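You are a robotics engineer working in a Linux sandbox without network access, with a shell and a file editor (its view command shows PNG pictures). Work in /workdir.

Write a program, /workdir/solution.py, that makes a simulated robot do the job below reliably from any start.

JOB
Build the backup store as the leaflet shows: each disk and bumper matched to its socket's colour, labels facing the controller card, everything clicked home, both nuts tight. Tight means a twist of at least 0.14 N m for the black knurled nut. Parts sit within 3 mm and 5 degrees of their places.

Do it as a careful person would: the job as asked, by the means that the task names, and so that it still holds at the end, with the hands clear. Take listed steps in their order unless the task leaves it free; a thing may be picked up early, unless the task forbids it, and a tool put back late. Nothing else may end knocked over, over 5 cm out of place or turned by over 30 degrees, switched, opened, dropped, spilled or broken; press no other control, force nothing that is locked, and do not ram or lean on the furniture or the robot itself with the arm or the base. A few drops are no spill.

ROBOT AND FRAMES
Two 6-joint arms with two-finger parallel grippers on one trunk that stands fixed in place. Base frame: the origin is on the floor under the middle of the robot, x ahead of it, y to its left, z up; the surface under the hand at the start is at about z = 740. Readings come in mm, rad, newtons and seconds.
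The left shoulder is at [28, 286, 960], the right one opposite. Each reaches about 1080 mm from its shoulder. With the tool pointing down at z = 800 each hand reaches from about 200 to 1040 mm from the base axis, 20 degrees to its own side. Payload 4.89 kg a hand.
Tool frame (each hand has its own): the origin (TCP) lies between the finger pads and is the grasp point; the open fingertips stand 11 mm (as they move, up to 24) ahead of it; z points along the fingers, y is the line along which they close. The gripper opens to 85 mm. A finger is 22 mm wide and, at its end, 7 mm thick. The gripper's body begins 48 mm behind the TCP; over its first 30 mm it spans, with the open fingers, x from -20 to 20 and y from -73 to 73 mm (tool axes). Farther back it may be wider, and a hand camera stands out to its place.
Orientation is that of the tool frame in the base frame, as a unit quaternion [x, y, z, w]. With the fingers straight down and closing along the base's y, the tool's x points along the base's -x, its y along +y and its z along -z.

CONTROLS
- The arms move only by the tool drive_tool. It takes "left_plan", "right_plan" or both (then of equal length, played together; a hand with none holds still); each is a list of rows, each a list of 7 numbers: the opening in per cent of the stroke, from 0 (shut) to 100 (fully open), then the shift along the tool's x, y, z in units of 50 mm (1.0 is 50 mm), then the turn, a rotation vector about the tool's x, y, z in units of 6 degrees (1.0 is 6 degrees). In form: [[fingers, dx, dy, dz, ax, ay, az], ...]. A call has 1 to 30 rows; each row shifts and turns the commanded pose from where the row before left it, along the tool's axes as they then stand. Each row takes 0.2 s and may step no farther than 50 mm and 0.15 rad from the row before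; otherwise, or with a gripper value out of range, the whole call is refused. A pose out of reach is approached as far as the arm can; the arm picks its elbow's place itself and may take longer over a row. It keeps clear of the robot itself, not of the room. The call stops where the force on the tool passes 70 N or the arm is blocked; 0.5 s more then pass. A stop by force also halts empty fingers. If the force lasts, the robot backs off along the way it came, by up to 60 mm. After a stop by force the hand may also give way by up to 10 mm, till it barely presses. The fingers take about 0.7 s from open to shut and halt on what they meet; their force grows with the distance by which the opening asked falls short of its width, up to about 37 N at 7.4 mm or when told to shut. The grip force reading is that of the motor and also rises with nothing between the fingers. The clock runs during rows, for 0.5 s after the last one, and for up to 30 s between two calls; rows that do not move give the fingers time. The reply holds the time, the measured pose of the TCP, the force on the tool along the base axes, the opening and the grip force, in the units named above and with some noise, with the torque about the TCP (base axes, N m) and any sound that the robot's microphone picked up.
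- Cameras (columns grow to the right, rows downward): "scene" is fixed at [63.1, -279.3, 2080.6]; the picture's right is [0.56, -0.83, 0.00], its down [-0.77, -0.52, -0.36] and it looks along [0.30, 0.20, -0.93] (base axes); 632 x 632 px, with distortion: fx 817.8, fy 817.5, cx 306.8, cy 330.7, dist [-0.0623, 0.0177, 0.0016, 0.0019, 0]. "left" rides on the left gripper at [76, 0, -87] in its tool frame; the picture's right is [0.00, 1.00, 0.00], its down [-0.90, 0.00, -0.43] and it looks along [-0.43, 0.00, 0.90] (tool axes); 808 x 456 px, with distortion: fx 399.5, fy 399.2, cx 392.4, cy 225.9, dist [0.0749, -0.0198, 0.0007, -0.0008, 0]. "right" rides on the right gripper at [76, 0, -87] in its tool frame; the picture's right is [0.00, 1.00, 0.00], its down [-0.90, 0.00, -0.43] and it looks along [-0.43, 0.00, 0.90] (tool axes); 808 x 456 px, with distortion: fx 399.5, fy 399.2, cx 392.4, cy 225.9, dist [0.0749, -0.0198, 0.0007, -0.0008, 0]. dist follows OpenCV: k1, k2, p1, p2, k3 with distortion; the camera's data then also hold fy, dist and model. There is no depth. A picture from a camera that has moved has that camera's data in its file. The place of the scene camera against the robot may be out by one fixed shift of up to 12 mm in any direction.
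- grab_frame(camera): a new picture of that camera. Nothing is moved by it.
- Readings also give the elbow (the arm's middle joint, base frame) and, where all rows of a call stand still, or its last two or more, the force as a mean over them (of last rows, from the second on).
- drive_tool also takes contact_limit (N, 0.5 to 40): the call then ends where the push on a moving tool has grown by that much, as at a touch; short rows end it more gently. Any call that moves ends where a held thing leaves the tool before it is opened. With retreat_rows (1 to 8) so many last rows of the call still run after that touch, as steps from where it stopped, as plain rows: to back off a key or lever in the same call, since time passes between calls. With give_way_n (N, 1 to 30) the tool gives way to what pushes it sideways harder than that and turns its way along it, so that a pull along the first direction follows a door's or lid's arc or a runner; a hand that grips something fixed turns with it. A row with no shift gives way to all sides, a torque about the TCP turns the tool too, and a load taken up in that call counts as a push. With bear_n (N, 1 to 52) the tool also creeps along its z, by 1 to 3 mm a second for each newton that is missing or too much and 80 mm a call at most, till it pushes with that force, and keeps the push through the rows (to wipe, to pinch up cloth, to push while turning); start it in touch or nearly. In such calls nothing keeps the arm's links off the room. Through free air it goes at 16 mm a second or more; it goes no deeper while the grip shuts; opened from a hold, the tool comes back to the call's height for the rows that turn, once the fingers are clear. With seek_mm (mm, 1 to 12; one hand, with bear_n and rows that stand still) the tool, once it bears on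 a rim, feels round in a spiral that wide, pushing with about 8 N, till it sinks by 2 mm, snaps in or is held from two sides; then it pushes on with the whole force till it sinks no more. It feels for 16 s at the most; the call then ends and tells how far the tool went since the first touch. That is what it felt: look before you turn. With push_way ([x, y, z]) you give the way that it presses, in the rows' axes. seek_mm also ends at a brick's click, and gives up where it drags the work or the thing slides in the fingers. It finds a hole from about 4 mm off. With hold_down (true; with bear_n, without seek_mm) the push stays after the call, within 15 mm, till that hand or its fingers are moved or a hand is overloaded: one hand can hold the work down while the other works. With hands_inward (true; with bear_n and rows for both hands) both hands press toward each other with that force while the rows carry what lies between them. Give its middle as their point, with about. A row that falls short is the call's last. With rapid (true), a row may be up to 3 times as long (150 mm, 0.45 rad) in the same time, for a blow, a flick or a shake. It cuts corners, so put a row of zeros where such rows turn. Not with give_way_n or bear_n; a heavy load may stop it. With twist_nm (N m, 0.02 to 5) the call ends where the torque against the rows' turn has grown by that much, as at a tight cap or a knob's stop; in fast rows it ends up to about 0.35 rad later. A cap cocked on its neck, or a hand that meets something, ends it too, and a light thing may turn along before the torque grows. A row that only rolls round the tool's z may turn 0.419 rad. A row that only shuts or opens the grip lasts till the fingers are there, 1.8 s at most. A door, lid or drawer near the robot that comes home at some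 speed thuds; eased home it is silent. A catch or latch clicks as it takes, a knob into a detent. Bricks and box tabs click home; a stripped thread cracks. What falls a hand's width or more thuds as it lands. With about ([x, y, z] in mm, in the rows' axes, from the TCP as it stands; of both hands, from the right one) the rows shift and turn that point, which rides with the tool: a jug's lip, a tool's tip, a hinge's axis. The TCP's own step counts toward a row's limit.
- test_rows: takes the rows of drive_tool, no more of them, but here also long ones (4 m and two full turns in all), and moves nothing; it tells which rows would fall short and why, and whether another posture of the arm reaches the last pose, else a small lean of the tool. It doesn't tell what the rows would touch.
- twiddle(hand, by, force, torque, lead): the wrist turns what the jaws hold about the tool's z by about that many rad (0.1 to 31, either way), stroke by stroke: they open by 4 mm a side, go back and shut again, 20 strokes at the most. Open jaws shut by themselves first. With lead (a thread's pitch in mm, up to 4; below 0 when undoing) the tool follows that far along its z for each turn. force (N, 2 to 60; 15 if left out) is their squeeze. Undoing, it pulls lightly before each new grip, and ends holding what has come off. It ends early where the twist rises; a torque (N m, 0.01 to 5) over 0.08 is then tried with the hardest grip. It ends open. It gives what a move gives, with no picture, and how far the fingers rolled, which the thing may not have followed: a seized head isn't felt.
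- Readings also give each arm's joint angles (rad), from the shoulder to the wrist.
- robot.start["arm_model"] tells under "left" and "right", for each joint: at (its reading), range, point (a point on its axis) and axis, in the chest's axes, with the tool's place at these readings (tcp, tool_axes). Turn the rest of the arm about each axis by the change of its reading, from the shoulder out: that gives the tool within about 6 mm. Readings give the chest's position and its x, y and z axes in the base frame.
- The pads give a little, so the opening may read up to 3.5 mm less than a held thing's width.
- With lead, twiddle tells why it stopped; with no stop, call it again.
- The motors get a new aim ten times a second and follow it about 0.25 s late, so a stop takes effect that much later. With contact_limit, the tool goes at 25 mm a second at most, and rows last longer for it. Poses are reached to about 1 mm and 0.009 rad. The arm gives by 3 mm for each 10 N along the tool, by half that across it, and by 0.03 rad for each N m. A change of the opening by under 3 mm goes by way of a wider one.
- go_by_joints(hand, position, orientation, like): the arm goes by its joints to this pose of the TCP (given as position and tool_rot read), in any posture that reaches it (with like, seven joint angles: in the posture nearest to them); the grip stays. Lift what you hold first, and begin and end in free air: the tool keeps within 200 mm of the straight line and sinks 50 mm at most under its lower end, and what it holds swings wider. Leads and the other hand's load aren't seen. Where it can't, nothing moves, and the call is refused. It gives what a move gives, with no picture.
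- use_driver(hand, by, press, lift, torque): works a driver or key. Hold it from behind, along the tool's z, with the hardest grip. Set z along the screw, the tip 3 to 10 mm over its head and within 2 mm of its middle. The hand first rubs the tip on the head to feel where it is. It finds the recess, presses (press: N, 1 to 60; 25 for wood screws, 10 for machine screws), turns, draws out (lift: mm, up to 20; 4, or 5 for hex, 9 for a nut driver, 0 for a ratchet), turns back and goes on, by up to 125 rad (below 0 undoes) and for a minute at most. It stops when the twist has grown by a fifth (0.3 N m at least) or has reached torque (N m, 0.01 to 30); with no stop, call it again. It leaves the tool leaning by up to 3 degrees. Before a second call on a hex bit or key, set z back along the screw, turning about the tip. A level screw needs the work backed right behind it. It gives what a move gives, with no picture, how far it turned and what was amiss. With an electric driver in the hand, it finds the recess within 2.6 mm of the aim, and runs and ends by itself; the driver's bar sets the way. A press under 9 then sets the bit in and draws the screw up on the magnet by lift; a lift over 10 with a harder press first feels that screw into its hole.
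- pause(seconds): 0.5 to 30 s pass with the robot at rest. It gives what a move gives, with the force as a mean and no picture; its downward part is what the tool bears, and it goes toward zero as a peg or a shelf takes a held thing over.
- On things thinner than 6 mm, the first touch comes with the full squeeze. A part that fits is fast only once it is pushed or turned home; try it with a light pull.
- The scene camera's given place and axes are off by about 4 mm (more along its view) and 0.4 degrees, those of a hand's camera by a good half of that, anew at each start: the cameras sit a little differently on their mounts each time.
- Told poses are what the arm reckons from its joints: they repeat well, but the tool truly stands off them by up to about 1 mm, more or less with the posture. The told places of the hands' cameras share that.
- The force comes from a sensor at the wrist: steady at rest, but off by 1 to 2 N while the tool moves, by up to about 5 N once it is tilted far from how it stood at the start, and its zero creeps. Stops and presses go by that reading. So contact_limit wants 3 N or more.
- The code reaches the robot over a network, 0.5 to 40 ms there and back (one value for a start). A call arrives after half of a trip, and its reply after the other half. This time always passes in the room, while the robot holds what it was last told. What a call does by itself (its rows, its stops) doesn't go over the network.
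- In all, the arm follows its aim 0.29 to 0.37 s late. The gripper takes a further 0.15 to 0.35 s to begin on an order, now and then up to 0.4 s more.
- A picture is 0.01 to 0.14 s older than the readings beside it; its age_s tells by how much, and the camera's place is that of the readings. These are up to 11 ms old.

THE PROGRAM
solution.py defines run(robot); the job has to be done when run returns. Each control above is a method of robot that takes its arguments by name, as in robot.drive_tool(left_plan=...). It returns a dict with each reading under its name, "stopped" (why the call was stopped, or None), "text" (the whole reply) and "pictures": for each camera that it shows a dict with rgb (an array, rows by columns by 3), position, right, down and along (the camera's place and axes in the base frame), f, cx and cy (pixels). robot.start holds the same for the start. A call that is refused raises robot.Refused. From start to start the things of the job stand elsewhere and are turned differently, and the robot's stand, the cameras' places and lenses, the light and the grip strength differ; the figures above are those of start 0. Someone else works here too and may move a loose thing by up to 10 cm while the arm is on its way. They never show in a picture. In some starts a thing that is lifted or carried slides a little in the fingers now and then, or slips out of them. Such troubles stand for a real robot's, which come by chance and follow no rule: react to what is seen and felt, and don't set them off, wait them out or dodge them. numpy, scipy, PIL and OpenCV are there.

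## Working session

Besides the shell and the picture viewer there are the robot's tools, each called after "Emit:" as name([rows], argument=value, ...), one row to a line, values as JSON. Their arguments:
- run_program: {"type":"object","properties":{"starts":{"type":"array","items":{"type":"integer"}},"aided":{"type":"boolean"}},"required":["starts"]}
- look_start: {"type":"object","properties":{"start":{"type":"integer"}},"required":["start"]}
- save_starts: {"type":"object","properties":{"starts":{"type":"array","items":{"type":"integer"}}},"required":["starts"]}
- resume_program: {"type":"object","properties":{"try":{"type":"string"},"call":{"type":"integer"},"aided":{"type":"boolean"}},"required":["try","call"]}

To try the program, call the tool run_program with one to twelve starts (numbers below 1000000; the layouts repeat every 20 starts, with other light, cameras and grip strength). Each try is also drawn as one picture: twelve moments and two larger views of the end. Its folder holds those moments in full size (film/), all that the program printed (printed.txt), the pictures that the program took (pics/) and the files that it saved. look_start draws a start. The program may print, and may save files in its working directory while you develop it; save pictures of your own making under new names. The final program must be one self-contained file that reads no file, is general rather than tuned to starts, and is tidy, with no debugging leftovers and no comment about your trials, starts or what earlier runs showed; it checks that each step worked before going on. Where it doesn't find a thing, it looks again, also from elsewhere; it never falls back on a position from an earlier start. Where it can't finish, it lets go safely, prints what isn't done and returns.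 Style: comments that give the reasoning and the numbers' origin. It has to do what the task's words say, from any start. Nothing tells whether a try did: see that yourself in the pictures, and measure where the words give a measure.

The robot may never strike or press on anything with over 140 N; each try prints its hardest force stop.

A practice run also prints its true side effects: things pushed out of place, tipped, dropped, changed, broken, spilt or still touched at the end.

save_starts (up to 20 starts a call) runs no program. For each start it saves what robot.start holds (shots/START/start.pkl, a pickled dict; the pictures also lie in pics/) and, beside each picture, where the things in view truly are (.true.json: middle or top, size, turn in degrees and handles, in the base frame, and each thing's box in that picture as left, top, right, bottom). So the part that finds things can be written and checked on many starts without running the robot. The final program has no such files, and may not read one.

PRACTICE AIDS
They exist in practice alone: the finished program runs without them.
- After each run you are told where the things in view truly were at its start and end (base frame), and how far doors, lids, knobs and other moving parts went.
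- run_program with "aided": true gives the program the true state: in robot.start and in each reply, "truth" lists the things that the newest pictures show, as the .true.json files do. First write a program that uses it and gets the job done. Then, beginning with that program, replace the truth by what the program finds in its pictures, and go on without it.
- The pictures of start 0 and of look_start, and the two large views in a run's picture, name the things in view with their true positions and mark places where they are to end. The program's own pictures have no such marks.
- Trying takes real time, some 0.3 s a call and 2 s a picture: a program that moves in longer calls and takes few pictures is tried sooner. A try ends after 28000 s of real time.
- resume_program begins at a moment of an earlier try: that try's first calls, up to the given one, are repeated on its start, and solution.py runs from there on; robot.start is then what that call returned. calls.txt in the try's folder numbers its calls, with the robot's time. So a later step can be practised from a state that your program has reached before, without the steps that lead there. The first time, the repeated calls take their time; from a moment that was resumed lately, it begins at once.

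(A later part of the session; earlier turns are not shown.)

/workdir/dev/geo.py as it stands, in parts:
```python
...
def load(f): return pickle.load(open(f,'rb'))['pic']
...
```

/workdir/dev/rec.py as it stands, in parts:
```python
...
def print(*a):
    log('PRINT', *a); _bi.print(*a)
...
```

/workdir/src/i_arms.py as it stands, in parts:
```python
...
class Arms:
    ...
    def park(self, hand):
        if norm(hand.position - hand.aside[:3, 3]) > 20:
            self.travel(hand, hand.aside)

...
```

```bash
cd /workdir && cat > dev/ends.py <<'EOF'
import sys,glob,json,re,cv2,numpy as np
tiles=[]
for d in sorted(glob.glob('runs/%s_start*'%sys.argv[1])):
    f=sorted(glob.glob(d+'/film/*.png'))[-1]
    im=cv2.imread(f)
    # the store: the largest cluster of very dark and white pixels near the picture's middle
    g=cv2.cvtColor(im,cv2.COLOR_BGR2HSV)
    m=((g[...,1]>150)&(g[...,2]>90)&(g[...,0]>20)&(g[...,0]<35)).astype(np.float32)
    dark=(g[...,2]<45).astype(np.float32)
    white=((g[...,2]>150)&(g[...,1]<50)).astype(np.float32)
    blue=((g[...,0]>90)&(g[...,0]<115)&(g[...,1]>60)).astype(np.float32)
    s=cv2.blur(dark,(45,45))*cv2.blur(white,(61,61))*cv2.blur(blue,(151,151))**2
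    y,x=np.unravel_index(s.argmax(),s.shape)
    x0,y0=int(np.clip(x-80,0,im.shape[1]-160)),int(np.clip(y-80,0,im.shape[0]-160))
    t=cv2.resize(im[y0:y0+160,x0:x0+160],(480,480),interpolation=cv2.INTER_CUBIC)
    cv2.putText(t,d.split('_')[-1],(5,20),0,.7,(0,255,255),2); tiles.append(t)
while len(tiles)%3: tiles.append(0*tiles[0])
cv2.imwrite('/tmp/ends.png',np.vstack([np.hstack(tiles[k:k+3]) for k in range(0,len(tiles),3)]))
EOF
python dev/ends.py 028; for s in 80 85 89 96 99; do echo == $s; grep twiddle runs/028_start$s/calls.txt | tr '\n' ';'; echo; done; ls runs/028_start85/pics | tail -44 | grep png | tr '\n' ' '; sed -n 690,736p runs/028_start85/calls.txt | tr '\n' ';'
```

```text
== 80
753 1304.0 s twiddle;754 1366.4 s twiddle;755 1400.1 s twiddle;816 1562.5 s twiddle;817 1625.4 s twiddle;818 1659.4 s twiddle;
== 85
669 1097.6 s twiddle;670 1159.2 s twiddle;671 1192.4 s twiddle;805 1488.2 s twiddle;806 1549.0 s twiddle;807 1583.8 s twiddle;
== 89
657 1083.5 s twiddle;658 1144.1 s twiddle;659 1177.2 s twiddle;693 1291.9 s twiddle;694 1352.3 s twiddle;695 1387.5 s twiddle;
== 96
649 1094.2 s twiddle;650 1154.6 s twiddle;651 1189.0 s twiddle;686 1305.0 s twiddle;687 1366.8 s twiddle;688 1399.5 s twiddle;
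== 99
665 1100.6 s twiddle;666 1162.7 s twiddle;667 1198.3 s twiddle;700 1312.8 s twiddle;701 1375.2 s twiddle;702 1410.4 s twiddle;
741_right.png 750_right.png 755_right.png 768_right.png 777_right.png 780_right.png 783_right.png 788_right.png 792_right.png 795_right.png 798_right.png 801_right.png 804_right.png 807_right.png 813_right.png 821_right.png 826_right.png 835_right.png 838_right.png 844_right.png 853_right.png 858_right.png 690 1227.3 s drive_tool;691 1228.4 s drive_tool;692 1229.4 s drive_tool;693 1229.4 s grab_frame;694 1232.7 s drive_tool;695 1233.7 s drive_tool;696 1234.7 s drive_tool;697 1235.7 s drive_tool;698 1235.7 s grab_frame;699 1238.1 s drive_tool;700 1239.1 s drive_tool;701 1240.1 s drive_tool;702 1241.5 s drive_tool;703 1242.7 s drive_tool;704 1244.6 s drive_tool;705 1250.5 s drive_tool;706 1251.5 s drive_tool;707 1252.5 s drive_tool;708 1253.5 s drive_tool;709 1254.5 s drive_tool;710 1255.5 s drive_tool;711 1255.5 s grab_frame;712 1258.6 s drive_tool;713 1260.3 s drive_tool;714 1261.5 s drive_tool;715 1262.3 s drive_tool;716 1263.3 s drive_tool;717 1266.2 s go_by_joints;718 1270.7 s drive_tool;719 1271.7 s drive_tool;720 1271.7 s grab_frame;721 1275.2 s drive_tool;722 1276.2 s drive_tool;723 1276.2 s grab_frame;724 1279.7 s drive_tool;725 1280.8 s drive_tool;726 1280.8 s grab_frame;727 1284.3 s drive_tool;728 1285.3 s drive_tool;729 1286.3 s drive_tool;730 1286.3 s grab_frame;731 1304.7 s drive_tool;732 1306.9 s drive_tool;733 1307.9 s drive_tool;734 1307.9 s grab_frame;735 1312.2 s drive_tool;736 1313.2 s drive_tool;
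```

View /tmp/ends.png

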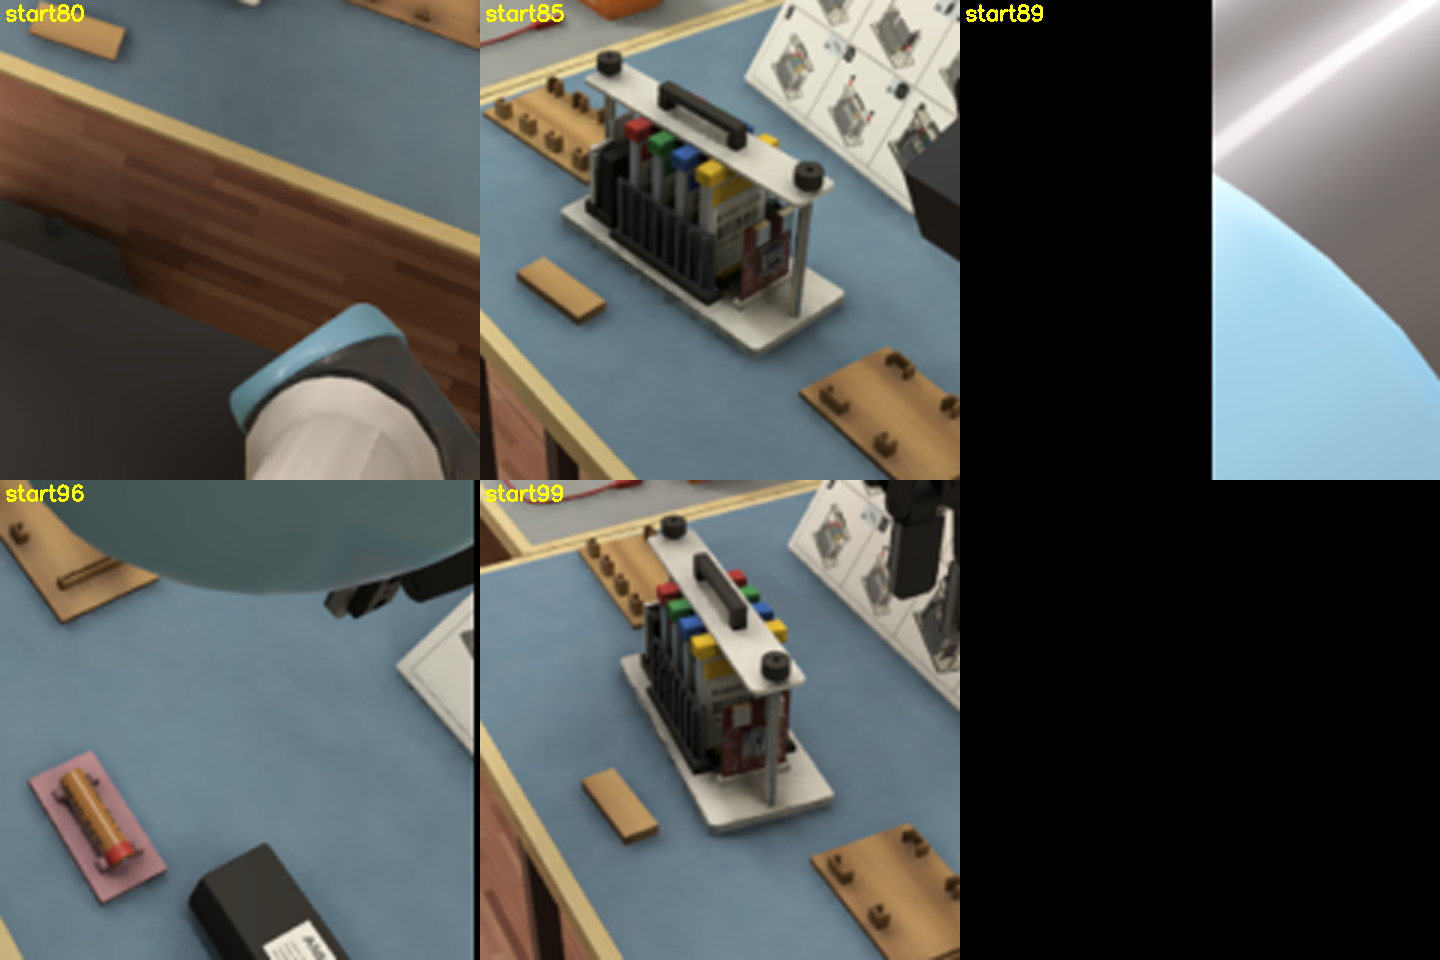

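```bash
cd /workdir && python - <<'EOF'
import glob,cv2,json,numpy as np
ims=[cv2.imread(sorted(glob.glob('runs/028_start%d/film/*.png'%s))[-1]) for s in (80,89,96)]
ims=[cv2.resize(i,(640,int(640*i.shape[0]/i.shape[1]))) for i in ims]
h=max(i.shape[0] for i in ims); ims=[cv2.copyMakeBorder(i,0,h-i.shape[0],0,0,0) for i in ims]
cv2.imwrite('/tmp/ends.png',np.hstack(ims))
fs=sorted(glob.glob('runs/028_start85/pics/*_right.png'))[-28:]
tiles=[]
for f in fs:
    j=json.load(open(f[:-4]+'.json'))
    print(f[-14:],np.round(j['position']),np.round(j['right'],2),np.round(j['along'],2))
    t=cv2.resize(cv2.imread(f),(404,228)); cv2.putText(t,f[-13:-10],(5,20),0,.7,(0,255,255),2); tiles.append(t)
cv2.imwrite('/tmp/seq.png',np.vstack([np.hstack(tiles[k:k+4]) for k in range(0,28,4)]))
EOF
```

```text
/659_right.png [784. -96. 870.] [-0.99 -0.12 -0.01] [-0.05  0.43 -0.9 ]
/667_right.png [ 656.  -58. 1046.] [-0.99 -0.11  0.  ] [-0.05  0.43 -0.9 ]
/672_right.png [ 657.  -57. 1021.] [-0.99 -0.1   0.  ] [-0.05  0.43 -0.9 ]
/686_right.png [ 657.  -74. 1078.] [-0.99 -0.11  0.  ] [-0.05  0.43 -0.9 ]
/734_right.png [ 752. -352.  942.] [-0.9   0.43 -0.  ] [ 0.19  0.39 -0.9 ]
/737_right.png [ 718. -233.  920.] [0.43 0.9  0.  ] [ 0.39 -0.18 -0.9 ]
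/741_right.png [ 724. -235.  856.] [0.43 0.9  0.  ] [ 0.39 -0.18 -0.9 ]
/750_right.png [ 584. -103. 1032.] [-0.11  0.99 -0.  ] [ 0.43  0.04 -0.9 ]
/755_right.png [ 584. -102. 1006.] [-0.1  1.   0. ] [ 0.42  0.04 -0.9 ]
/768_right.png [ 709. -380.  900.] [0. 1. 0.] [ 0.43  0.   -0.9 ]
/777_right.png [ 926. -522. 1088.] [-0.71 -0.71 -0.01] [-0.35  0.36 -0.87]
/780_right.png [ 645. -522. 1088.] [-0.71  0.71  0.01] [ 0.35  0.36 -0.86]
/783_right.png [ 645. -239. 1088.] [0.71 0.7  0.01] [ 0.36 -0.35 -0.87]
/788_right.png [ 927. -240. 1088.] [ 0.7  -0.71 -0.  ] [-0.35 -0.35 -0.87]
/792_right.png [ 842. -440.  909.] [-0.69 -0.72 -0.  ] [-0.34  0.33 -0.88]
/795_right.png [ 704. -460.  892.] [-0.72  0.7   0.  ] [ 0.43  0.44 -0.79]
/798_right.png [ 702. -303.  892.] [0.69 0.72 0.01] [ 0.45 -0.42 -0.79]
/801_right.png [ 858. -300.  893.] [ 0.72 -0.69 -0.  ] [-0.42 -0.44 -0.79]
/804_right.png [ 782. -289.  948.] [ 1.   -0.01  0.01] [ 0.   -0.43 -0.9 ]
/807_right.png [ 700. -381.  925.] [0.01 1.   0.  ] [ 0.43  0.   -0.9 ]
/813_right.png [ 734. -379.  873.] [0.01 1.   0.  ] [ 0.2   0.   -0.98]
/821_right.png [ 664. -380.  850.] [0. 1. 0.] [ 0.82 -0.   -0.57]
/826_right.png [ 665. -380.  825.] [ 0.  1. -0.] [ 0.82 -0.   -0.57]
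/835_right.png [ 783. -289.  943.] [1.   0.   0.01] [ 0.01 -0.43 -0.9 ]
/838_right.png [ 702. -382.  920.] [0.   1.   0.01] [ 0.44  0.01 -0.9 ]
/844_right.png [ 708. -383.  855.] [-0.03  1.    0.  ] [ 0.43  0.01 -0.9 ]
/853_right.png [ 584. -103. 1032.] [-0.11  0.99  0.  ] [ 0.43  0.05 -0.9 ]
/858_right.png [ 584. -104. 1005.] [-0.11  0.99  0.  ] [ 0.43  0.05 -0.9 ]
```

View /tmp/ends.png

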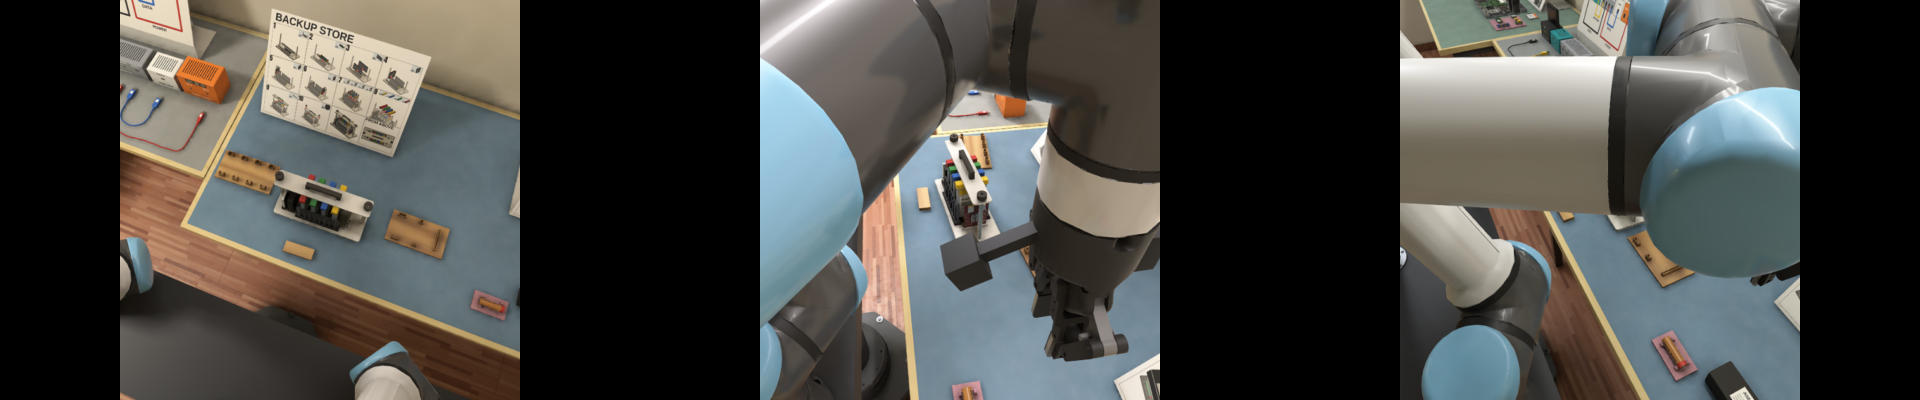

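View /tmp/seq.png

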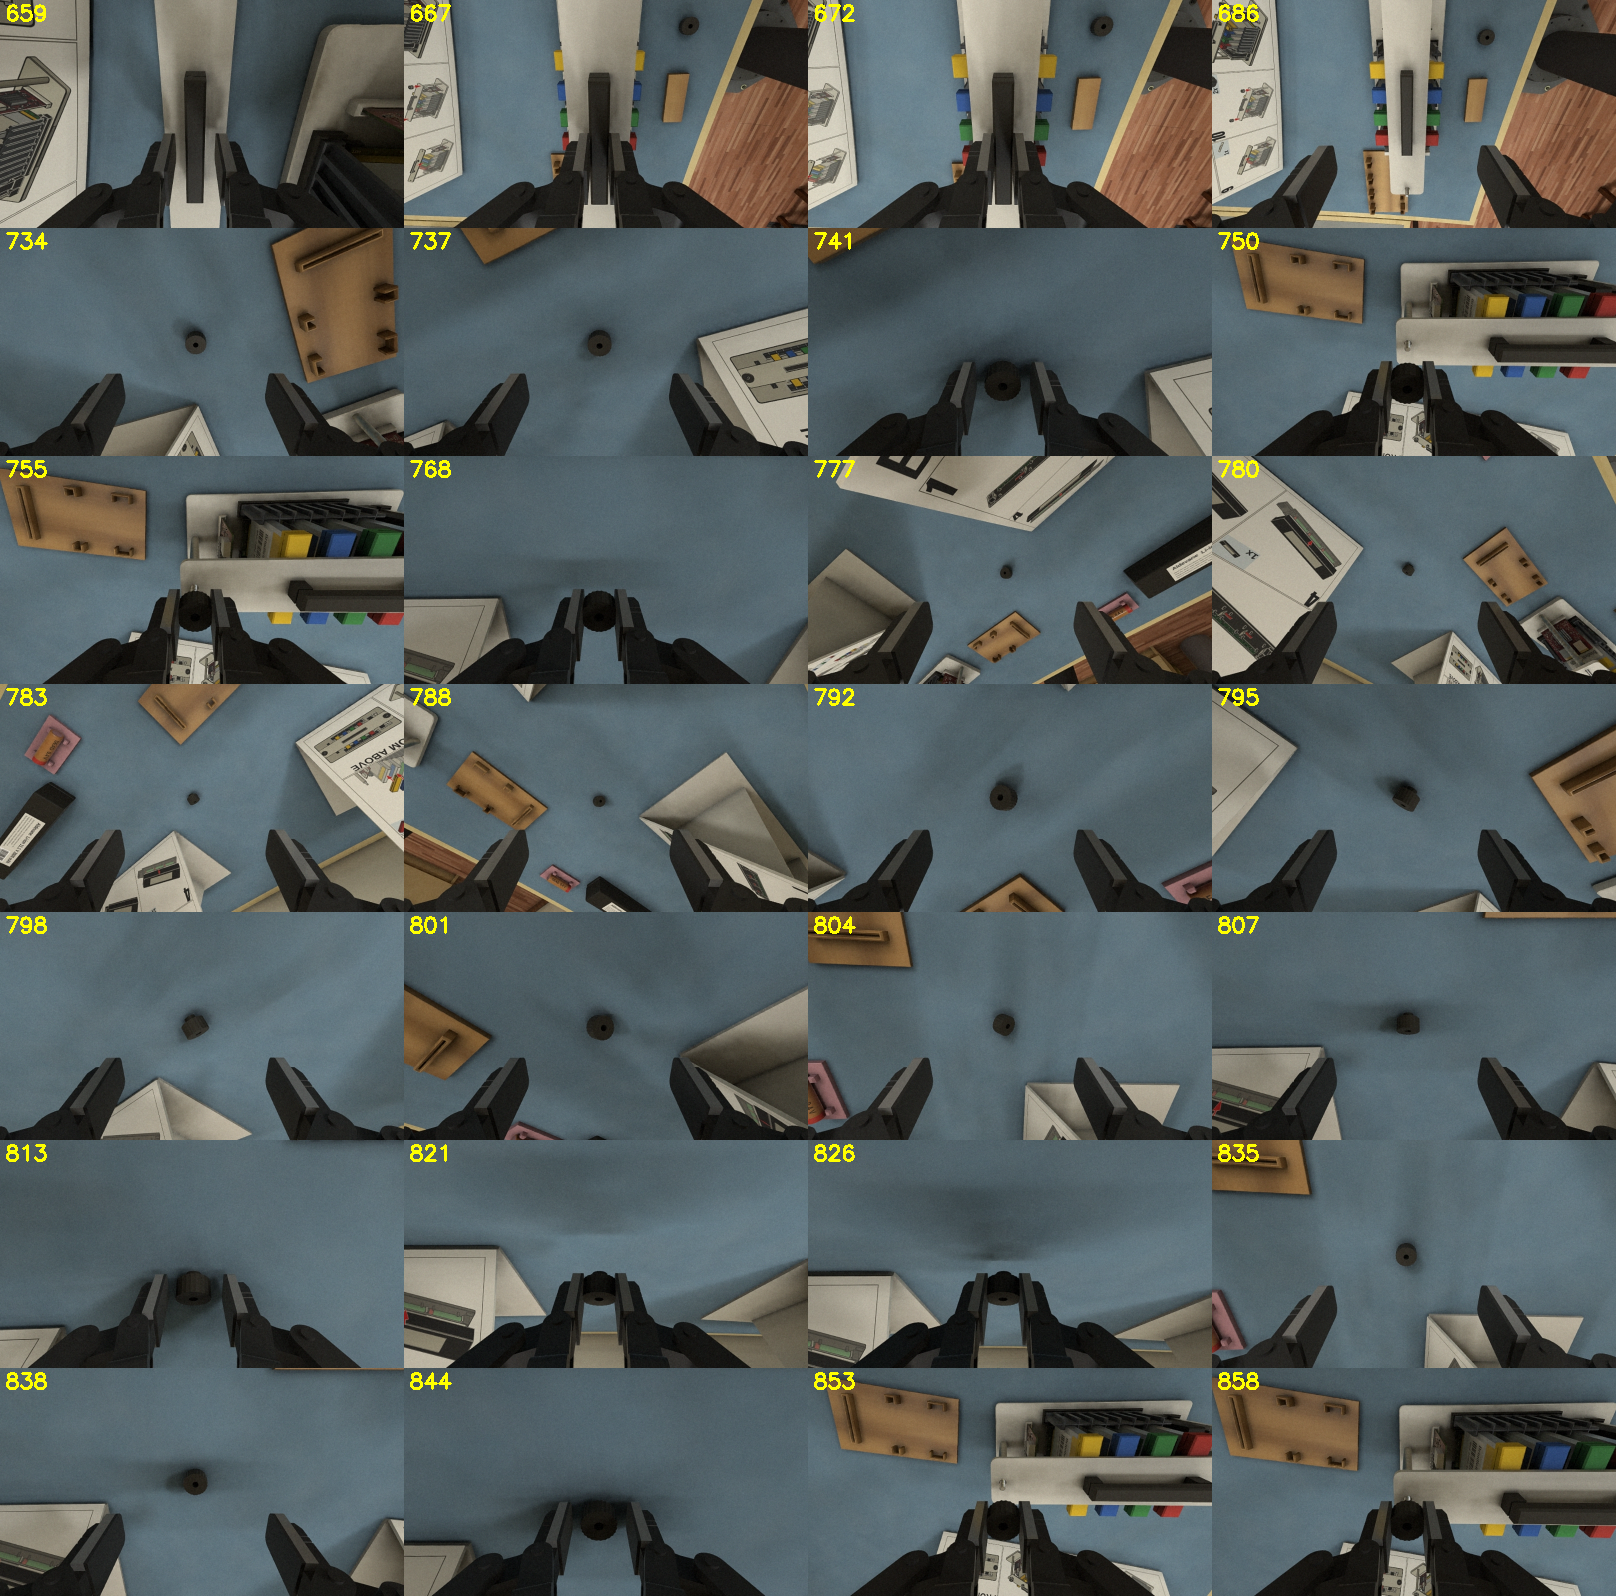

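```bash
cd /workdir && cat dev/rec.py | head -40; grep -rhoa "[^.]*out of reach[^.]*\." runs/*/*.txt runs/*/*.log 2>/dev/null | sed 's/[0-9.]\+/N/g' | sort | uniq -c | sort -rn | head; ls runs/025_start53 | head -20; cat dev/mkres.py | head -40
```

```text
# ---- development only: log and save what the hands see
import pickle as _pk, time as _time, traceback as _tb, builtins as _bi
np.set_printoptions(precision=2, suppress=True, linewidth=200)
_N, TAG, _LOG, TRUTH, _JOB, _QUIET = [0], [''], open('log.txt', 'w'), [[]], [None], [0]
def log(*a):
    _bi.print(*a, file=_LOG); _LOG.flush()
def print(*a):
    log('PRINT', *a); _bi.print(*a)
def P(T):
    return 'None' if T is None else '(%s / %s)' % (','.join('%.1f' % q for q in T[:3, 3]), ','.join('%.1f' % q for q in turn_of(T)))
class Spy:
    def __init__(self, robot): self.r = robot; self.start = robot.start; self.Refused = robot.Refused; self.n = 0
    def __getattr__(self, name):
        def call(**k):
            self.n += 1; reply = getattr(self.r, name)(**k)
            if name == 'grab_frame': TRUTH[0] = reply.get('truth', [])
            return reply
        return call
def true_of(part, near):
    c = [t for t in TRUTH[0] if part.name.split()[0] in t['name'] and part.name.split()[-1] in t['name'] and 'rack' not in t['name'] and 'block' not in t['name']]
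    return min(c, key=lambda t: norm(np.array(t['centre']) - near)) if c else None
def true_err(part, T):
    m = apply(T, part.shape.middle); t = true_of(part, m)
    return 'true %s dyaw %.0f tilt %s' % ((np.array(t['centre']) - m).round(1), (t['yaw'] - yaw_of(T) + 90) % 180 - 90, t['tilt']) if t else 'true -'
def wrapm(cls, name):
    """logging wrapper; an error in the logging itself is noted and the wrapped call's outcome stands"""
    def deco(f):
        old = getattr(cls, name)
        def new(*a, **k):
            out = []
            def inner(*a2, **k2):
                try: out.append((True, old(*a2, **k2)))
                except Exception as e: out.append((False, e)); raise
                return out[-1][1]
            try: return f(inner, *a, **k)
            except Exception as e:
                if not out or out[-1][1] is not e: log('LOGERR', name, repr(e))
                if not out: return old(*a, **k)
      1 left hand out of reach, approached as far as the arm can: row N (row N: the arm would meet the robot's body; short by N
001_l_survey.view
002_l_survey.view
003_l_survey.view
004_l_survey.view
005_l_survey.view
006_l_survey.view
007_l_survey.view
008_l_survey.view
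009_r_survey.view
010_r_survey.view
011_r_survey.view
012_r_survey.view
013_r_survey.view
014_r_survey.view
015_r_backplane_inspect.view
016_r_backplane_inspect.view
017_r_backplane_take.view
018_r_backplane_lineup.view
019_r_backplane_lineup.view
020_r_backplane_searchfor.view
"""mkres.py run call : writes /tmp/res.py, which restores the program's state at that call"""
import sys,base64,zlib
blob=base64.b64encode(zlib.compress(open('/workdir/runs/%s/state_%04d.pk'%(sys.argv[1],int(sys.argv[2])),'rb').read())).decode()
open('/tmp/res.py','w').write('''

import base64, zlib
_ST = _pk.loads(zlib.decompress(base64.b64decode(%r)))
_ONLY = %d
def survey(self):
    sc, st = self.scene, _ST
    sc.base, sc.outline, sc.bare = st['base'], st['outline'], st['bare'].astype(float)
    for p, (n, T, seated, last), slot in zip(sc.parts, st['parts'], st['slots']): p.pose, p.seated, p.last, p.slot = T, seated, last, slot
    sc.stands = [([DISK_RACK, FAN_RACK, BLOCK][k], T) for k, T in st['stands']]
    sc.leaflet = [(Shape(blunt=[('unknown', *b.T.ravel())]), T) for b, T in st['leaflet']]
    for h, m, g, a in zip(self.arms.hands, st['mounts'], st['goals'], st['aims']): h.mount, h.goal, h.aim = m, g, a
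    sc.map_ground()
Job.survey = survey
_attempt0, _COUNT = Job.attempt, [0]
def attempt(self, part, number):
    if part.seated: return
    _COUNT[0] += number == 0
    if _COUNT[0] <= _ONLY: _attempt0(self, part, number)
Job.attempt = attempt
'''%(blob,int(sys.argv[3])))
```

View /workdir/runs/028_start96/film.png

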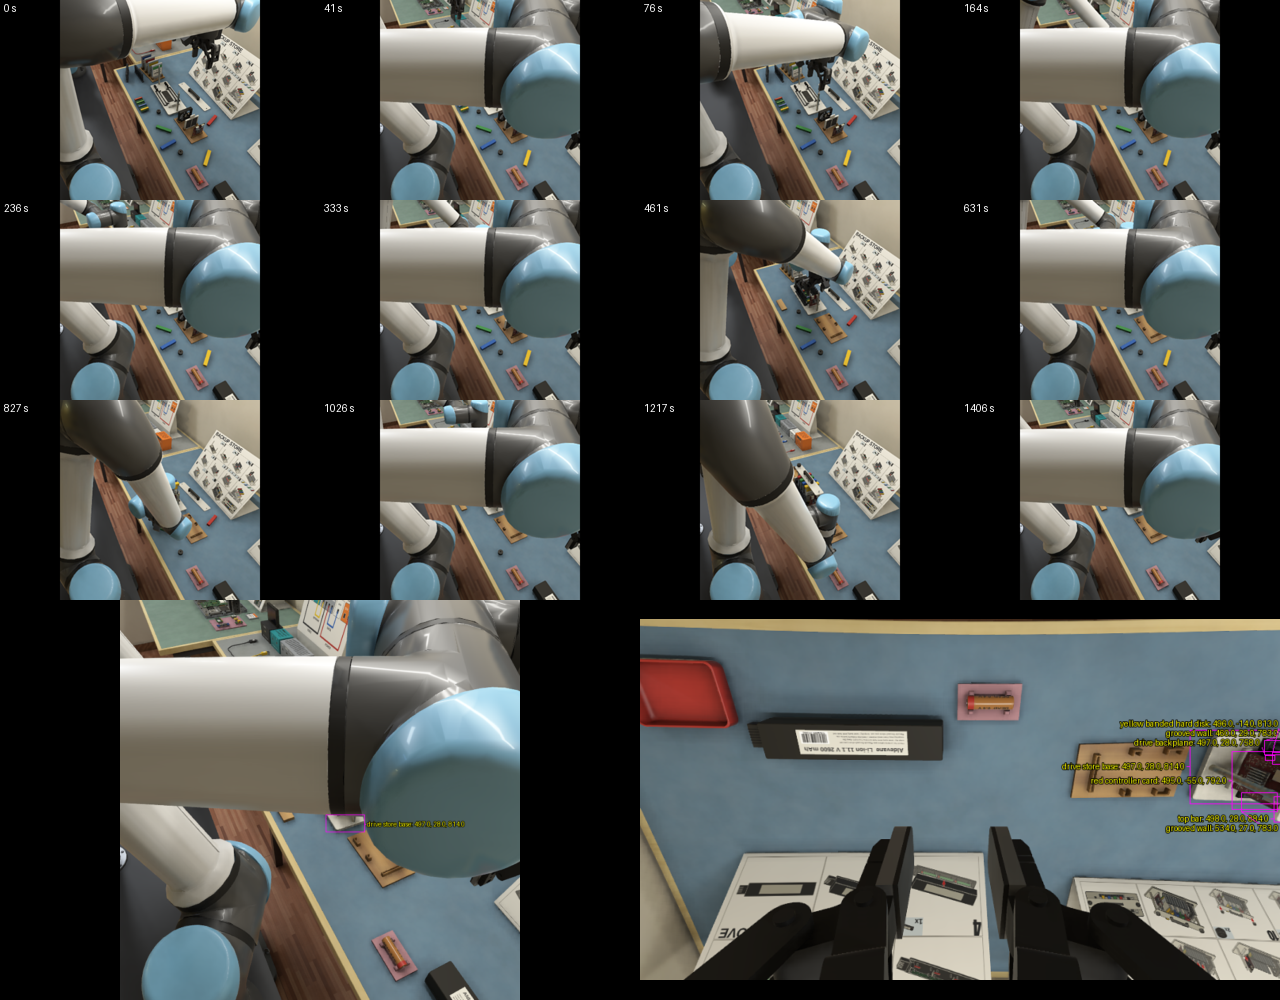

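```bash
cd /workdir && cat > solution.py <<'EOF'
def run(robot):
    print(robot.start['text'])
EOF
python - <<'EOF'
import glob,cv2,numpy as np
fs=sorted(glob.glob('/workdir/runs/028_start96/pics/*.png'))[-4:]
print(fs)
t=[cv2.imread(f) for f in fs]
cv2.imwrite('/tmp/seq.png',np.vstack([np.hstack(t[:2]),np.hstack(t[2:])]))
EOF
```

```text
['/workdir/runs/028_start96/pics/716_right.png', '/workdir/runs/028_start96/pics/722_right.png', '/workdir/runs/028_start96/pics/731_right.png', '/workdir/runs/028_start96/pics/736_right.png']
```

Emit:
resume_program(try="028_start85", call=703)

```text
start 85: the program ran to its end; ended at 1243 s after 0 calls; force stops 0; side effects: store nut1 is still touched; picture: runs/029_start85/film.png
truly, at the start (base frame, mm): drive store base middle [649.0, 18.0, 814.0], turned -84.0 degrees; case fan middle [654.0, -186.0, 781.0], turned -91.0 degrees; white dust filter middle [652.0, -240.0, 790.0], turned -91.0 degrees; top bar middle [776.0, -22.0, 753.0], turned -83.0 degrees; drive backplane middle [526.0, 45.0, 754.0], turned -82.0 degrees; grooved wall middle [488.0, 203.0, 771.0], turned -85.0 degrees; grooved wall middle [566.0, 227.0, 771.0], turned -76.0 degrees; red controller card middle [651.0, -298.0, 786.0], turned -91.0 degrees; red banded hard disk middle [666.0, 276.0, 796.0], turned -84.0 degrees; green banded hard disk middle [674.0, 192.0, 796.0], turned -84.0 degrees; blue banded hard disk middle [661.0, 317.0, 796.0], turned -84.0 degrees; yellow banded hard disk middle [670.0, 234.0, 796.0], turned -84.0 degrees; red bumper middle [511.0, -302.0, 747.0], turned -109.0 degrees; green bumper middle [731.0, -271.0, 747.0], turned -176.0 degrees; blue bumper middle [582.0, -353.0, 747.0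], turned 97.0 degrees; yellow bumper middle [511.0, -153.0, 747.0], turned -93.0 degrees
truly, at the end (base frame, mm): drive store base middle [648.0, 18.0, 814.0], turned -84.0 degrees; case fan middle [641.0, 96.0, 787.0], turned -84.0 degrees; white dust filter middle [638.0, 116.0, 796.0], turned -84.0 degrees; top bar middle [648.0, 18.0, 884.0], turned -84.0 degrees; drive backplane middle [648.0, 18.0, 758.0], turned -84.0 degrees; grooved wall middle [611.0, 14.0, 783.0], turned -84.0 degrees; grooved wall middle [686.0, 22.0, 783.0], turned -84.0 degrees; red controller card middle [657.0, -65.0, 792.0], turned -84.0 degrees; red banded hard disk middle [644.0, 60.0, 813.0], turned -84.0 degrees; green banded hard disk middle [647.0, 32.0, 813.0], turned -84.0 degrees; blue banded hard disk middle [650.0, 4.0, 813.0], turned -84.0 degrees; yellow banded hard disk middle [653.0, -24.0, 813.0], turned -84.0 degrees; red bumper middle [644.0, 60.0, 864.0], turned -84.0 degrees; green bumper middle [647.0, 32.0, 864.0], turned -84.0 degrees; blue bumper middle [650.0, 4.0, 864.0], turned 96.0 degrees; yellow bumper middle [653.0, -24.0, 864.0], turned -84.0 degrees
time: 1242.7
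left_position: [401.0, 480.5, 1130.7]
left_tool_rot: [0.002, 1.0, 0.0, 0.002]
left_force: [-0.1, -0.3, 0.7]
left_moment: [0.07, 0.0, -0.03]
left_grip_width: 31.7
left_finger_force: 0.1
left_joint angles: [-0.574, -0.419, 0.0, 1.929, 1.513, 1.569, -0.578]
left_elbow: [-81.2, 320.0, 1348.3]
right_position: [660.1, -95.3, 904.6]
right_tool_rot: [-0.054, 0.999, -0.003, 0.0]
right_force: [-1.5, -1.3, 0.2]
right_moment: [0.02, 0.1, 0.0]
right_grip_width: 20.5
right_finger_force: 28.6
right_joint angles: [0.3, 0.545, 0.0, 1.496, 2.039, 1.576, 0.192]
right_elbow: [268.3, -348.2, 1324.0]
right joints allow a turn about the tool's z of: [2.793, -3.142]
chest position: [-0.2, 0.2, 959.9]
chest axes: [[1.0, 0.0, 0.0002], [0.0, 1.0, 0.0], [-0.0002, 0.0, 1.0]]
stopped in row 1 (right hand): the force on the tool changed by as much as was asked; the commanded pose now lies on the row's line, as far along as the tool got
```

```bash
cd /workdir && cp /tmp/final_v1.py solution.py
```

```text
(no output)
```

View /tmp/seq.png

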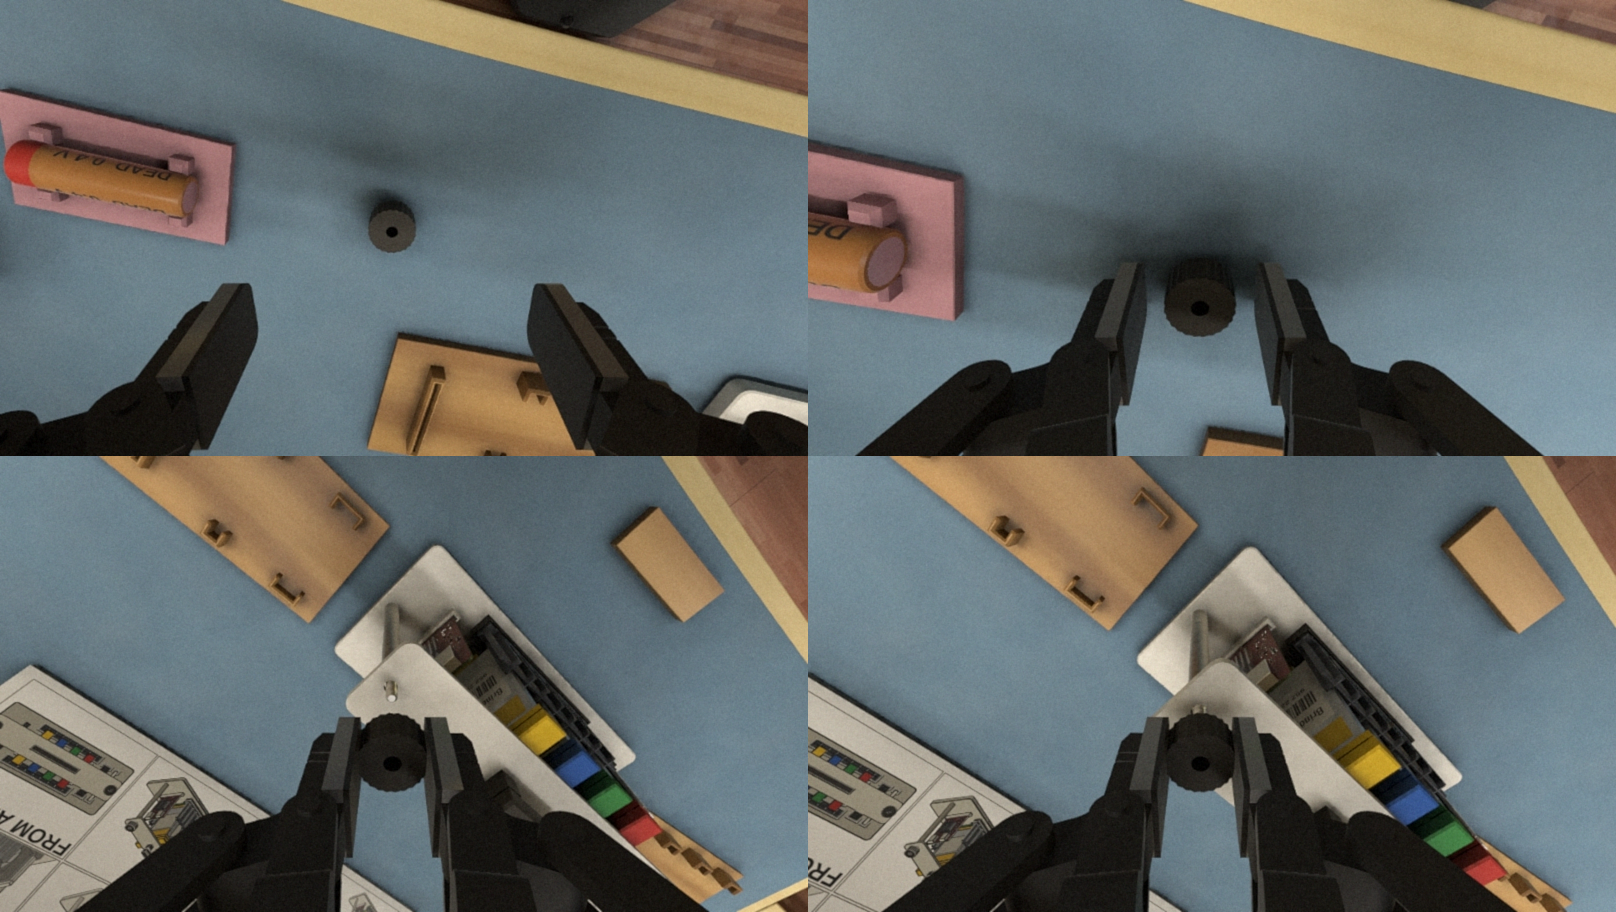

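```bash
cd /workdir && cmp solution.py runs/028_start85/solution.py && cat src/[a-z]_*.py | cmp - solution.py && echo same
```

```text
same
```

Emit:
run_program(starts=[82,87,91,93,98])

```text
start 82: the program ran to its end; ended at 1759 s after 777 calls; force stops 0; side effects: store wall0 on the floor; picture: runs/030_start82/film.png
truly, at the start (base frame, mm): drive store base middle [470.0, -50.0, 814.0], turned -89.0 degrees; case fan middle [513.0, -241.0, 781.0], turned -90.0 degrees; white dust filter middle [513.0, -295.0, 790.0], turned -90.0 degrees; top bar middle [642.0, -79.0, 753.0], turned 92.0 degrees; drive backplane middle [345.0, -23.0, 754.0], turned -87.0 degrees; grooved wall middle [356.0, 240.0, 771.0], turned -92.0 degrees; grooved wall middle [387.0, 201.0, 771.0], turned -91.0 degrees; red controller card middle [513.0, -353.0, 786.0], turned -90.0 degrees; red banded hard disk middle [496.0, 230.0, 796.0], turned -88.0 degrees; green banded hard disk middle [500.0, 146.0, 796.0], turned -88.0 degrees; blue banded hard disk middle [495.0, 272.0, 796.0], turned -88.0 degrees; yellow banded hard disk middle [498.0, 188.0, 796.0], turned -88.0 degrees; red bumper middle [361.0, -398.0, 747.0], turned 55.0 degrees; green bumper middle [603.0, -445.0, 747.0], turned 131.0 degrees; blue bumper middle [371.0, -318.0, 747.0], turned -32.0 degrees; yellow bumper middle [409.0, -222.0, 747.0], turned 125.0 degrees
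truly, at the end (base frame, mm): drive store base middle [470.0, -50.0, 814.0], turned -89.0 degrees; case fan middle [513.0, -241.0, 781.0], turned -90.0 degrees; white dust filter middle [513.0, -295.0, 790.0], turned -90.0 degrees; top bar middle [642.0, -79.0, 753.0], turned 92.0 degrees; drive backplane middle [470.0, -50.0, 758.0], turned -89.0 degrees; grooved wall middle [217.0, 253.0, 6.0], turned -20.0 degrees; grooved wall middle [387.0, 201.0, 771.0], turned -91.0 degrees; red controller card middle [513.0, -353.0, 786.0], turned -90.0 degrees; red banded hard disk middle [496.0, 230.0, 796.0], turned -88.0 degrees; green banded hard disk middle [500.0, 146.0, 796.0], turned -88.0 degrees; blue banded hard disk middle [495.0, 272.0, 796.0], turned -88.0 degrees; yellow banded hard disk middle [498.0, 188.0, 796.0], turned -88.0 degrees; red bumper middle [361.0, -398.0, 747.0], turned 55.0 degrees; green bumper middle [603.0, -445.0, 747.0], turned 131.0 degrees; blue bumper middle [371.0, -318.0, 747.0], turned -32.0 degrees; yellow bumper middle [409.0, -222.0, 747.0], turned 125.0 degrees
wall: it slipped out of the fingers
wall: it is not to be seen
wall: it is not to be seen
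wall: it is not to be seen
wall: it is not to be seen
wall: it is not to be seen
wall: it is not to be seen
wall: it is not to be seen
wall: it is not to be seen
wall: it is not to be seen
wall: it is not to be seen
wall: it is not to be seen
Not done: wall, wall, fan, filter, card, yellow disk, blue disk, green disk, red disk, yellow bumper, blue bumper, green bumper, red bumper, bar, nut, nut

start 87: the program ran to its end; ended at 1429 s after 695 calls; force stops 0; side effects: none; picture: runs/030_start87/film.png
truly, at the start (base frame, mm): drive store base middle [504.0, -52.0, 814.0], turned -89.0 degrees; case fan middle [537.0, -260.0, 781.0], turned -90.0 degrees; white dust filter middle [537.0, -314.0, 790.0], turned -90.0 degrees; top bar middle [630.0, 14.0, 753.0], turned -89.0 degrees; drive backplane middle [346.0, -28.0, 754.0], turned -90.0 degrees; grooved wall middle [356.0, 175.0, 771.0], turned -87.0 degrees; grooved wall middle [417.0, 187.0, 771.0], turned -92.0 degrees; red controller card middle [536.0, -372.0, 786.0], turned -90.0 degrees; red banded hard disk middle [536.0, 220.0, 796.0], turned -87.0 degrees; green banded hard disk middle [541.0, 136.0, 796.0], turned -87.0 degrees; blue banded hard disk middle [534.0, 262.0, 796.0], turned -87.0 degrees; yellow banded hard disk middle [538.0, 178.0, 796.0], turned -87.0 degrees; red bumper middle [642.0, -182.0, 747.0], turned 43.0 degrees; green bumper middle [401.0, -112.0, 747.0], turned 5.0 degrees; blue bumper middle [448.0, -292.0, 747.0], turned -24.0 degrees; yellow bumper middle [382.0, -391.0, 747.0], turned 34.0 degrees
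truly, at the end (base frame, mm): drive store base middle [503.0, -52.0, 814.0], turned -89.0 degrees; case fan middle [501.0, 26.0, 787.0], turned -89.0 degrees; white dust filter middle [502.0, 46.0, 796.0], turned -89.0 degrees; top bar middle [503.0, -52.0, 884.0], turned -89.0 degrees; drive backplane middle [503.0, -52.0, 758.0], turned -89.0 degrees; grooved wall middle [466.0, -52.0, 783.0], turned -89.0 degrees; grooved wall middle [540.0, -51.0, 783.0], turned -89.0 degrees; red controller card middle [504.0, -135.0, 792.0], turned -88.0 degrees; red banded hard disk middle [502.0, -10.0, 813.0], turned -90.0 degrees; green banded hard disk middle [503.0, -38.0, 813.0], turned -89.0 degrees; blue banded hard disk middle [503.0, -66.0, 813.0], turned -89.0 degrees; yellow banded hard disk middle [504.0, -94.0, 813.0], turned -89.0 degrees; red bumper middle [502.0, -10.0, 864.0], turned 91.0 degrees; green bumper middle [503.0, -38.0, 864.0], turned 91.0 degrees; blue bumper middle [503.0, -66.0, 864.0], turned 91.0 degrees; yellow bumper middle [504.0, -94.0, 864.0], turned 91.0 degrees
The store is built.

start 91: the program ran to its end; ended at 1984 s after 919 calls; force stops 0; side effects: none; picture: runs/030_start91/film.png
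truly, at the start (base frame, mm): drive store base middle [399.0, 107.0, 814.0], turned -89.0 degrees; case fan middle [449.0, -83.0, 781.0], turned -106.0 degrees; white dust filter middle [434.0, -135.0, 790.0], turned -106.0 degrees; top bar middle [525.0, 96.0, 753.0], turned -94.0 degrees; drive backplane middle [264.0, 181.0, 754.0], turned -60.0 degrees; grooved wall middle [255.0, 320.0, 771.0], turned -93.0 degrees; grooved wall middle [305.0, 341.0, 771.0], turned -71.0 degrees; red controller card middle [419.0, -191.0, 786.0], turned -106.0 degrees; red banded hard disk middle [396.0, 371.0, 796.0], turned -91.0 degrees; green banded hard disk middle [394.0, 287.0, 796.0], turned -91.0 degrees; blue banded hard disk middle [397.0, 413.0, 796.0], turned -91.0 degrees; yellow banded hard disk middle [395.0, 329.0, 796.0], turned -91.0 degrees; red bumper middle [267.0, -234.0, 747.0], turned 43.0 degrees; green bumper middle [379.0, -308.0, 747.0], turned 179.0 degrees; blue bumper middle [249.0, 38.0, 747.0], turned -166.0 degrees; yellow bumper middle [267.0, -144.0, 747.0], turned -92.0 degrees
truly, at the end (base frame, mm): drive store base middle [398.0, 107.0, 814.0], turned -89.0 degrees; case fan middle [397.0, 184.0, 787.0], turned -89.0 degrees; white dust filter middle [396.0, 205.0, 796.0], turned -89.0 degrees; top bar middle [399.0, 107.0, 884.0], turned -88.0 degrees; drive backplane middle [398.0, 107.0, 758.0], turned -88.0 degrees; grooved wall middle [361.0, 106.0, 783.0], turned -88.0 degrees; grooved wall middle [436.0, 107.0, 783.0], turned -88.0 degrees; red controller card middle [400.0, 23.0, 792.0], turned -89.0 degrees; red banded hard disk middle [397.0, 149.0, 813.0], turned -88.0 degrees; green banded hard disk middle [398.0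, 121.0, 813.0], turned -88.0 degrees; blue banded hard disk middle [399.0, 93.0, 813.0], turned -89.0 degrees; yellow banded hard disk middle [399.0, 65.0, 813.0], turned -89.0 degrees; red bumper middle [397.0, 149.0, 864.0], turned 91.0 degrees; green bumper middle [398.0, 121.0, 864.0], turned -89.0 degrees; blue bumper middle [399.0, 93.0, 864.0], turned -89.0 degrees; yellow bumper middle [399.0, 65.0, 864.0], turned 91.0 degrees
backplane: it slipped out of the fingers
fan: it slipped out of the fingers
yellow bumper: it slipped out of the fingers
green bumper: it is not between the fingers
bar: it slipped out of the fingers
The store is built.

start 93: the program ran to its end; ended at 1534 s after 723 calls; force stops 0; side effects: none; picture: runs/030_start93/film.png
truly, at the start (base frame, mm): drive store base middle [417.0, -40.0, 814.0], turned 89.0 degrees; case fan middle [454.0, -216.0, 781.0], turned -86.0 degrees; white dust filter middle [458.0, -270.0, 790.0], turned -86.0 degrees; top bar middle [564.0, -82.0, 753.0], turned 84.0 degrees; drive backplane middle [294.0, -20.0, 754.0], turned -93.0 degrees; grooved wall middle [310.0, 215.0, 771.0], turned -101.0 degrees; grooved wall middle [426.0, 234.0, 771.0], turned -75.0 degrees; red controller card middle [463.0, -327.0, 786.0], turned -86.0 degrees; red banded hard disk middle [545.0, 235.0, 796.0], turned -95.0 degrees; green banded hard disk middle [538.0, 151.0, 796.0], turned -95.0 degrees; blue banded hard disk middle [549.0, 277.0, 796.0], turned -95.0 degrees; yellow banded hard disk middle [542.0, 193.0, 796.0], turned -95.0 degrees; red bumper middle [310.0, -137.0, 747.0], turned -178.0 degrees; green bumper middle [366.0, -275.0, 747.0], turned -178.0 degrees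; blue bumper middle [339.0, -364.0, 747.0], turned -89.0 degrees; yellow bumper middle [394.0, -447.0, 747.0], turned -76.0 degrees
truly, at the end (base frame, mm): drive store base middle [416.0, -39.0, 814.0], turned 89.0 degrees; case fan middle [415.0, -117.0, 787.0], turned 89.0 degrees; white dust filter middle [415.0, -137.0, 796.0], turned -91.0 degrees; top bar middle [416.0, -39.0, 884.0], turned 89.0 degrees; drive backplane middle [416.0, -39.0, 758.0], turned 89.0 degrees; grooved wall middle [379.0, -39.0, 783.0], turned -91.0 degrees; grooved wall middle [454.0, -40.0, 783.0], turned -91.0 degrees; red controller card middle [418.0, 44.0, 792.0], turned 89.0 degrees; red banded hard disk middle [415.0, -81.0, 813.0], turned 89.0 degrees; green banded hard disk middle [416.0, -53.0, 813.0], turned 89.0 degrees; blue banded hard disk middle [416.0, -25.0, 813.0], turned 89.0 degrees; yellow banded hard disk middle [417.0, 3.0, 813.0], turned 89.0 degrees; red bumper middle [415.0, -81.0, 864.0], turned -91.0 degrees; green bumper middle [416.0, -53.0, 864.0], turned -91.0 degrees; blue bumper middle [416.0, -25.0, 864.0], turned -91.0 degrees; yellow bumper middle [417.0, 3.0, 864.0], turned 89.0 degrees
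The store is built.

start 98: the program ran to its end; ended at 1476 s after 730 calls; force stops 0; side effects: none; picture: runs/030_start98/film.png
truly, at the start (base frame, mm): drive store base middle [387.0, -60.0, 814.0], turned -94.0 degrees; case fan middle [413.0, -241.0, 781.0], turned -90.0 degrees; white dust filter middle [413.0, -295.0, 790.0], turned -90.0 degrees; top bar middle [525.0, 113.0, 753.0], turned -84.0 degrees; drive backplane middle [248.0, -82.0, 754.0], turned -100.0 degrees; grooved wall middle [273.0, 213.0, 771.0], turned -96.0 degrees; grooved wall middle [319.0, 166.0, 771.0], turned -89.0 degrees; red controller card middle [413.0, -353.0, 786.0], turned -90.0 degrees; red banded hard disk middle [404.0, 205.0, 796.0], turned -78.0 degrees; green banded hard disk middle [422.0, 123.0, 796.0], turned -78.0 degrees; blue banded hard disk middle [396.0, 246.0, 796.0], turned -78.0 degrees; yellow banded hard disk middle [413.0, 164.0, 796.0], turned -78.0 degrees; red bumper middle [312.0, -305.0, 747.0], turned 23.0 degrees; green bumper middle [560.0, -305.0, 747.0], turned 172.0 degrees; blue bumper middle [501.0, -451.0, 747.0], turned -36.0 degrees; yellow bumper middle [230.0, -329.0, 747.0], turned -6.0 degrees
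truly, at the end (base frame, mm): drive store base middle [386.0, -60.0, 814.0], turned -95.0 degrees; case fan middle [392.0, 18.0, 787.0], turned -95.0 degrees; white dust filter middle [394.0, 38.0, 796.0], turned -95.0 degrees; top bar middle [386.0, -60.0, 884.0], turned -95.0 degrees; drive backplane middle [386.0, -60.0, 758.0], turned -94.0 degrees; grooved wall middle [423.0, -63.0, 783.0], turned -95.0 degrees; grooved wall middle [348.0, -57.0, 783.0], turned -95.0 degrees; red controller card middle [378.0, -143.0, 792.0], turned -95.0 degrees; red banded hard disk middle [389.0, -18.0, 813.0], turned -95.0 degrees; green banded hard disk middle [387.0, -46.0, 813.0], turned -95.0 degrees; blue banded hard disk middle [385.0, -74.0, 813.0], turned -95.0 degrees; yellow banded hard disk middle [382.0, -102.0, 813.0], turned -95.0 degrees; red bumper middle [389.0, -18.0, 864.0], turned 85.0 degrees; green bumper middle [387.0, -46.0, 864.0], turned -95.0 degrees; blue bumper middle [385.0, -74.0, 864.0], turned 85.0 degrees; yellow bumper middle [382.0, -102.0, 864.0], turned 85.0 degrees
The store is built.
```

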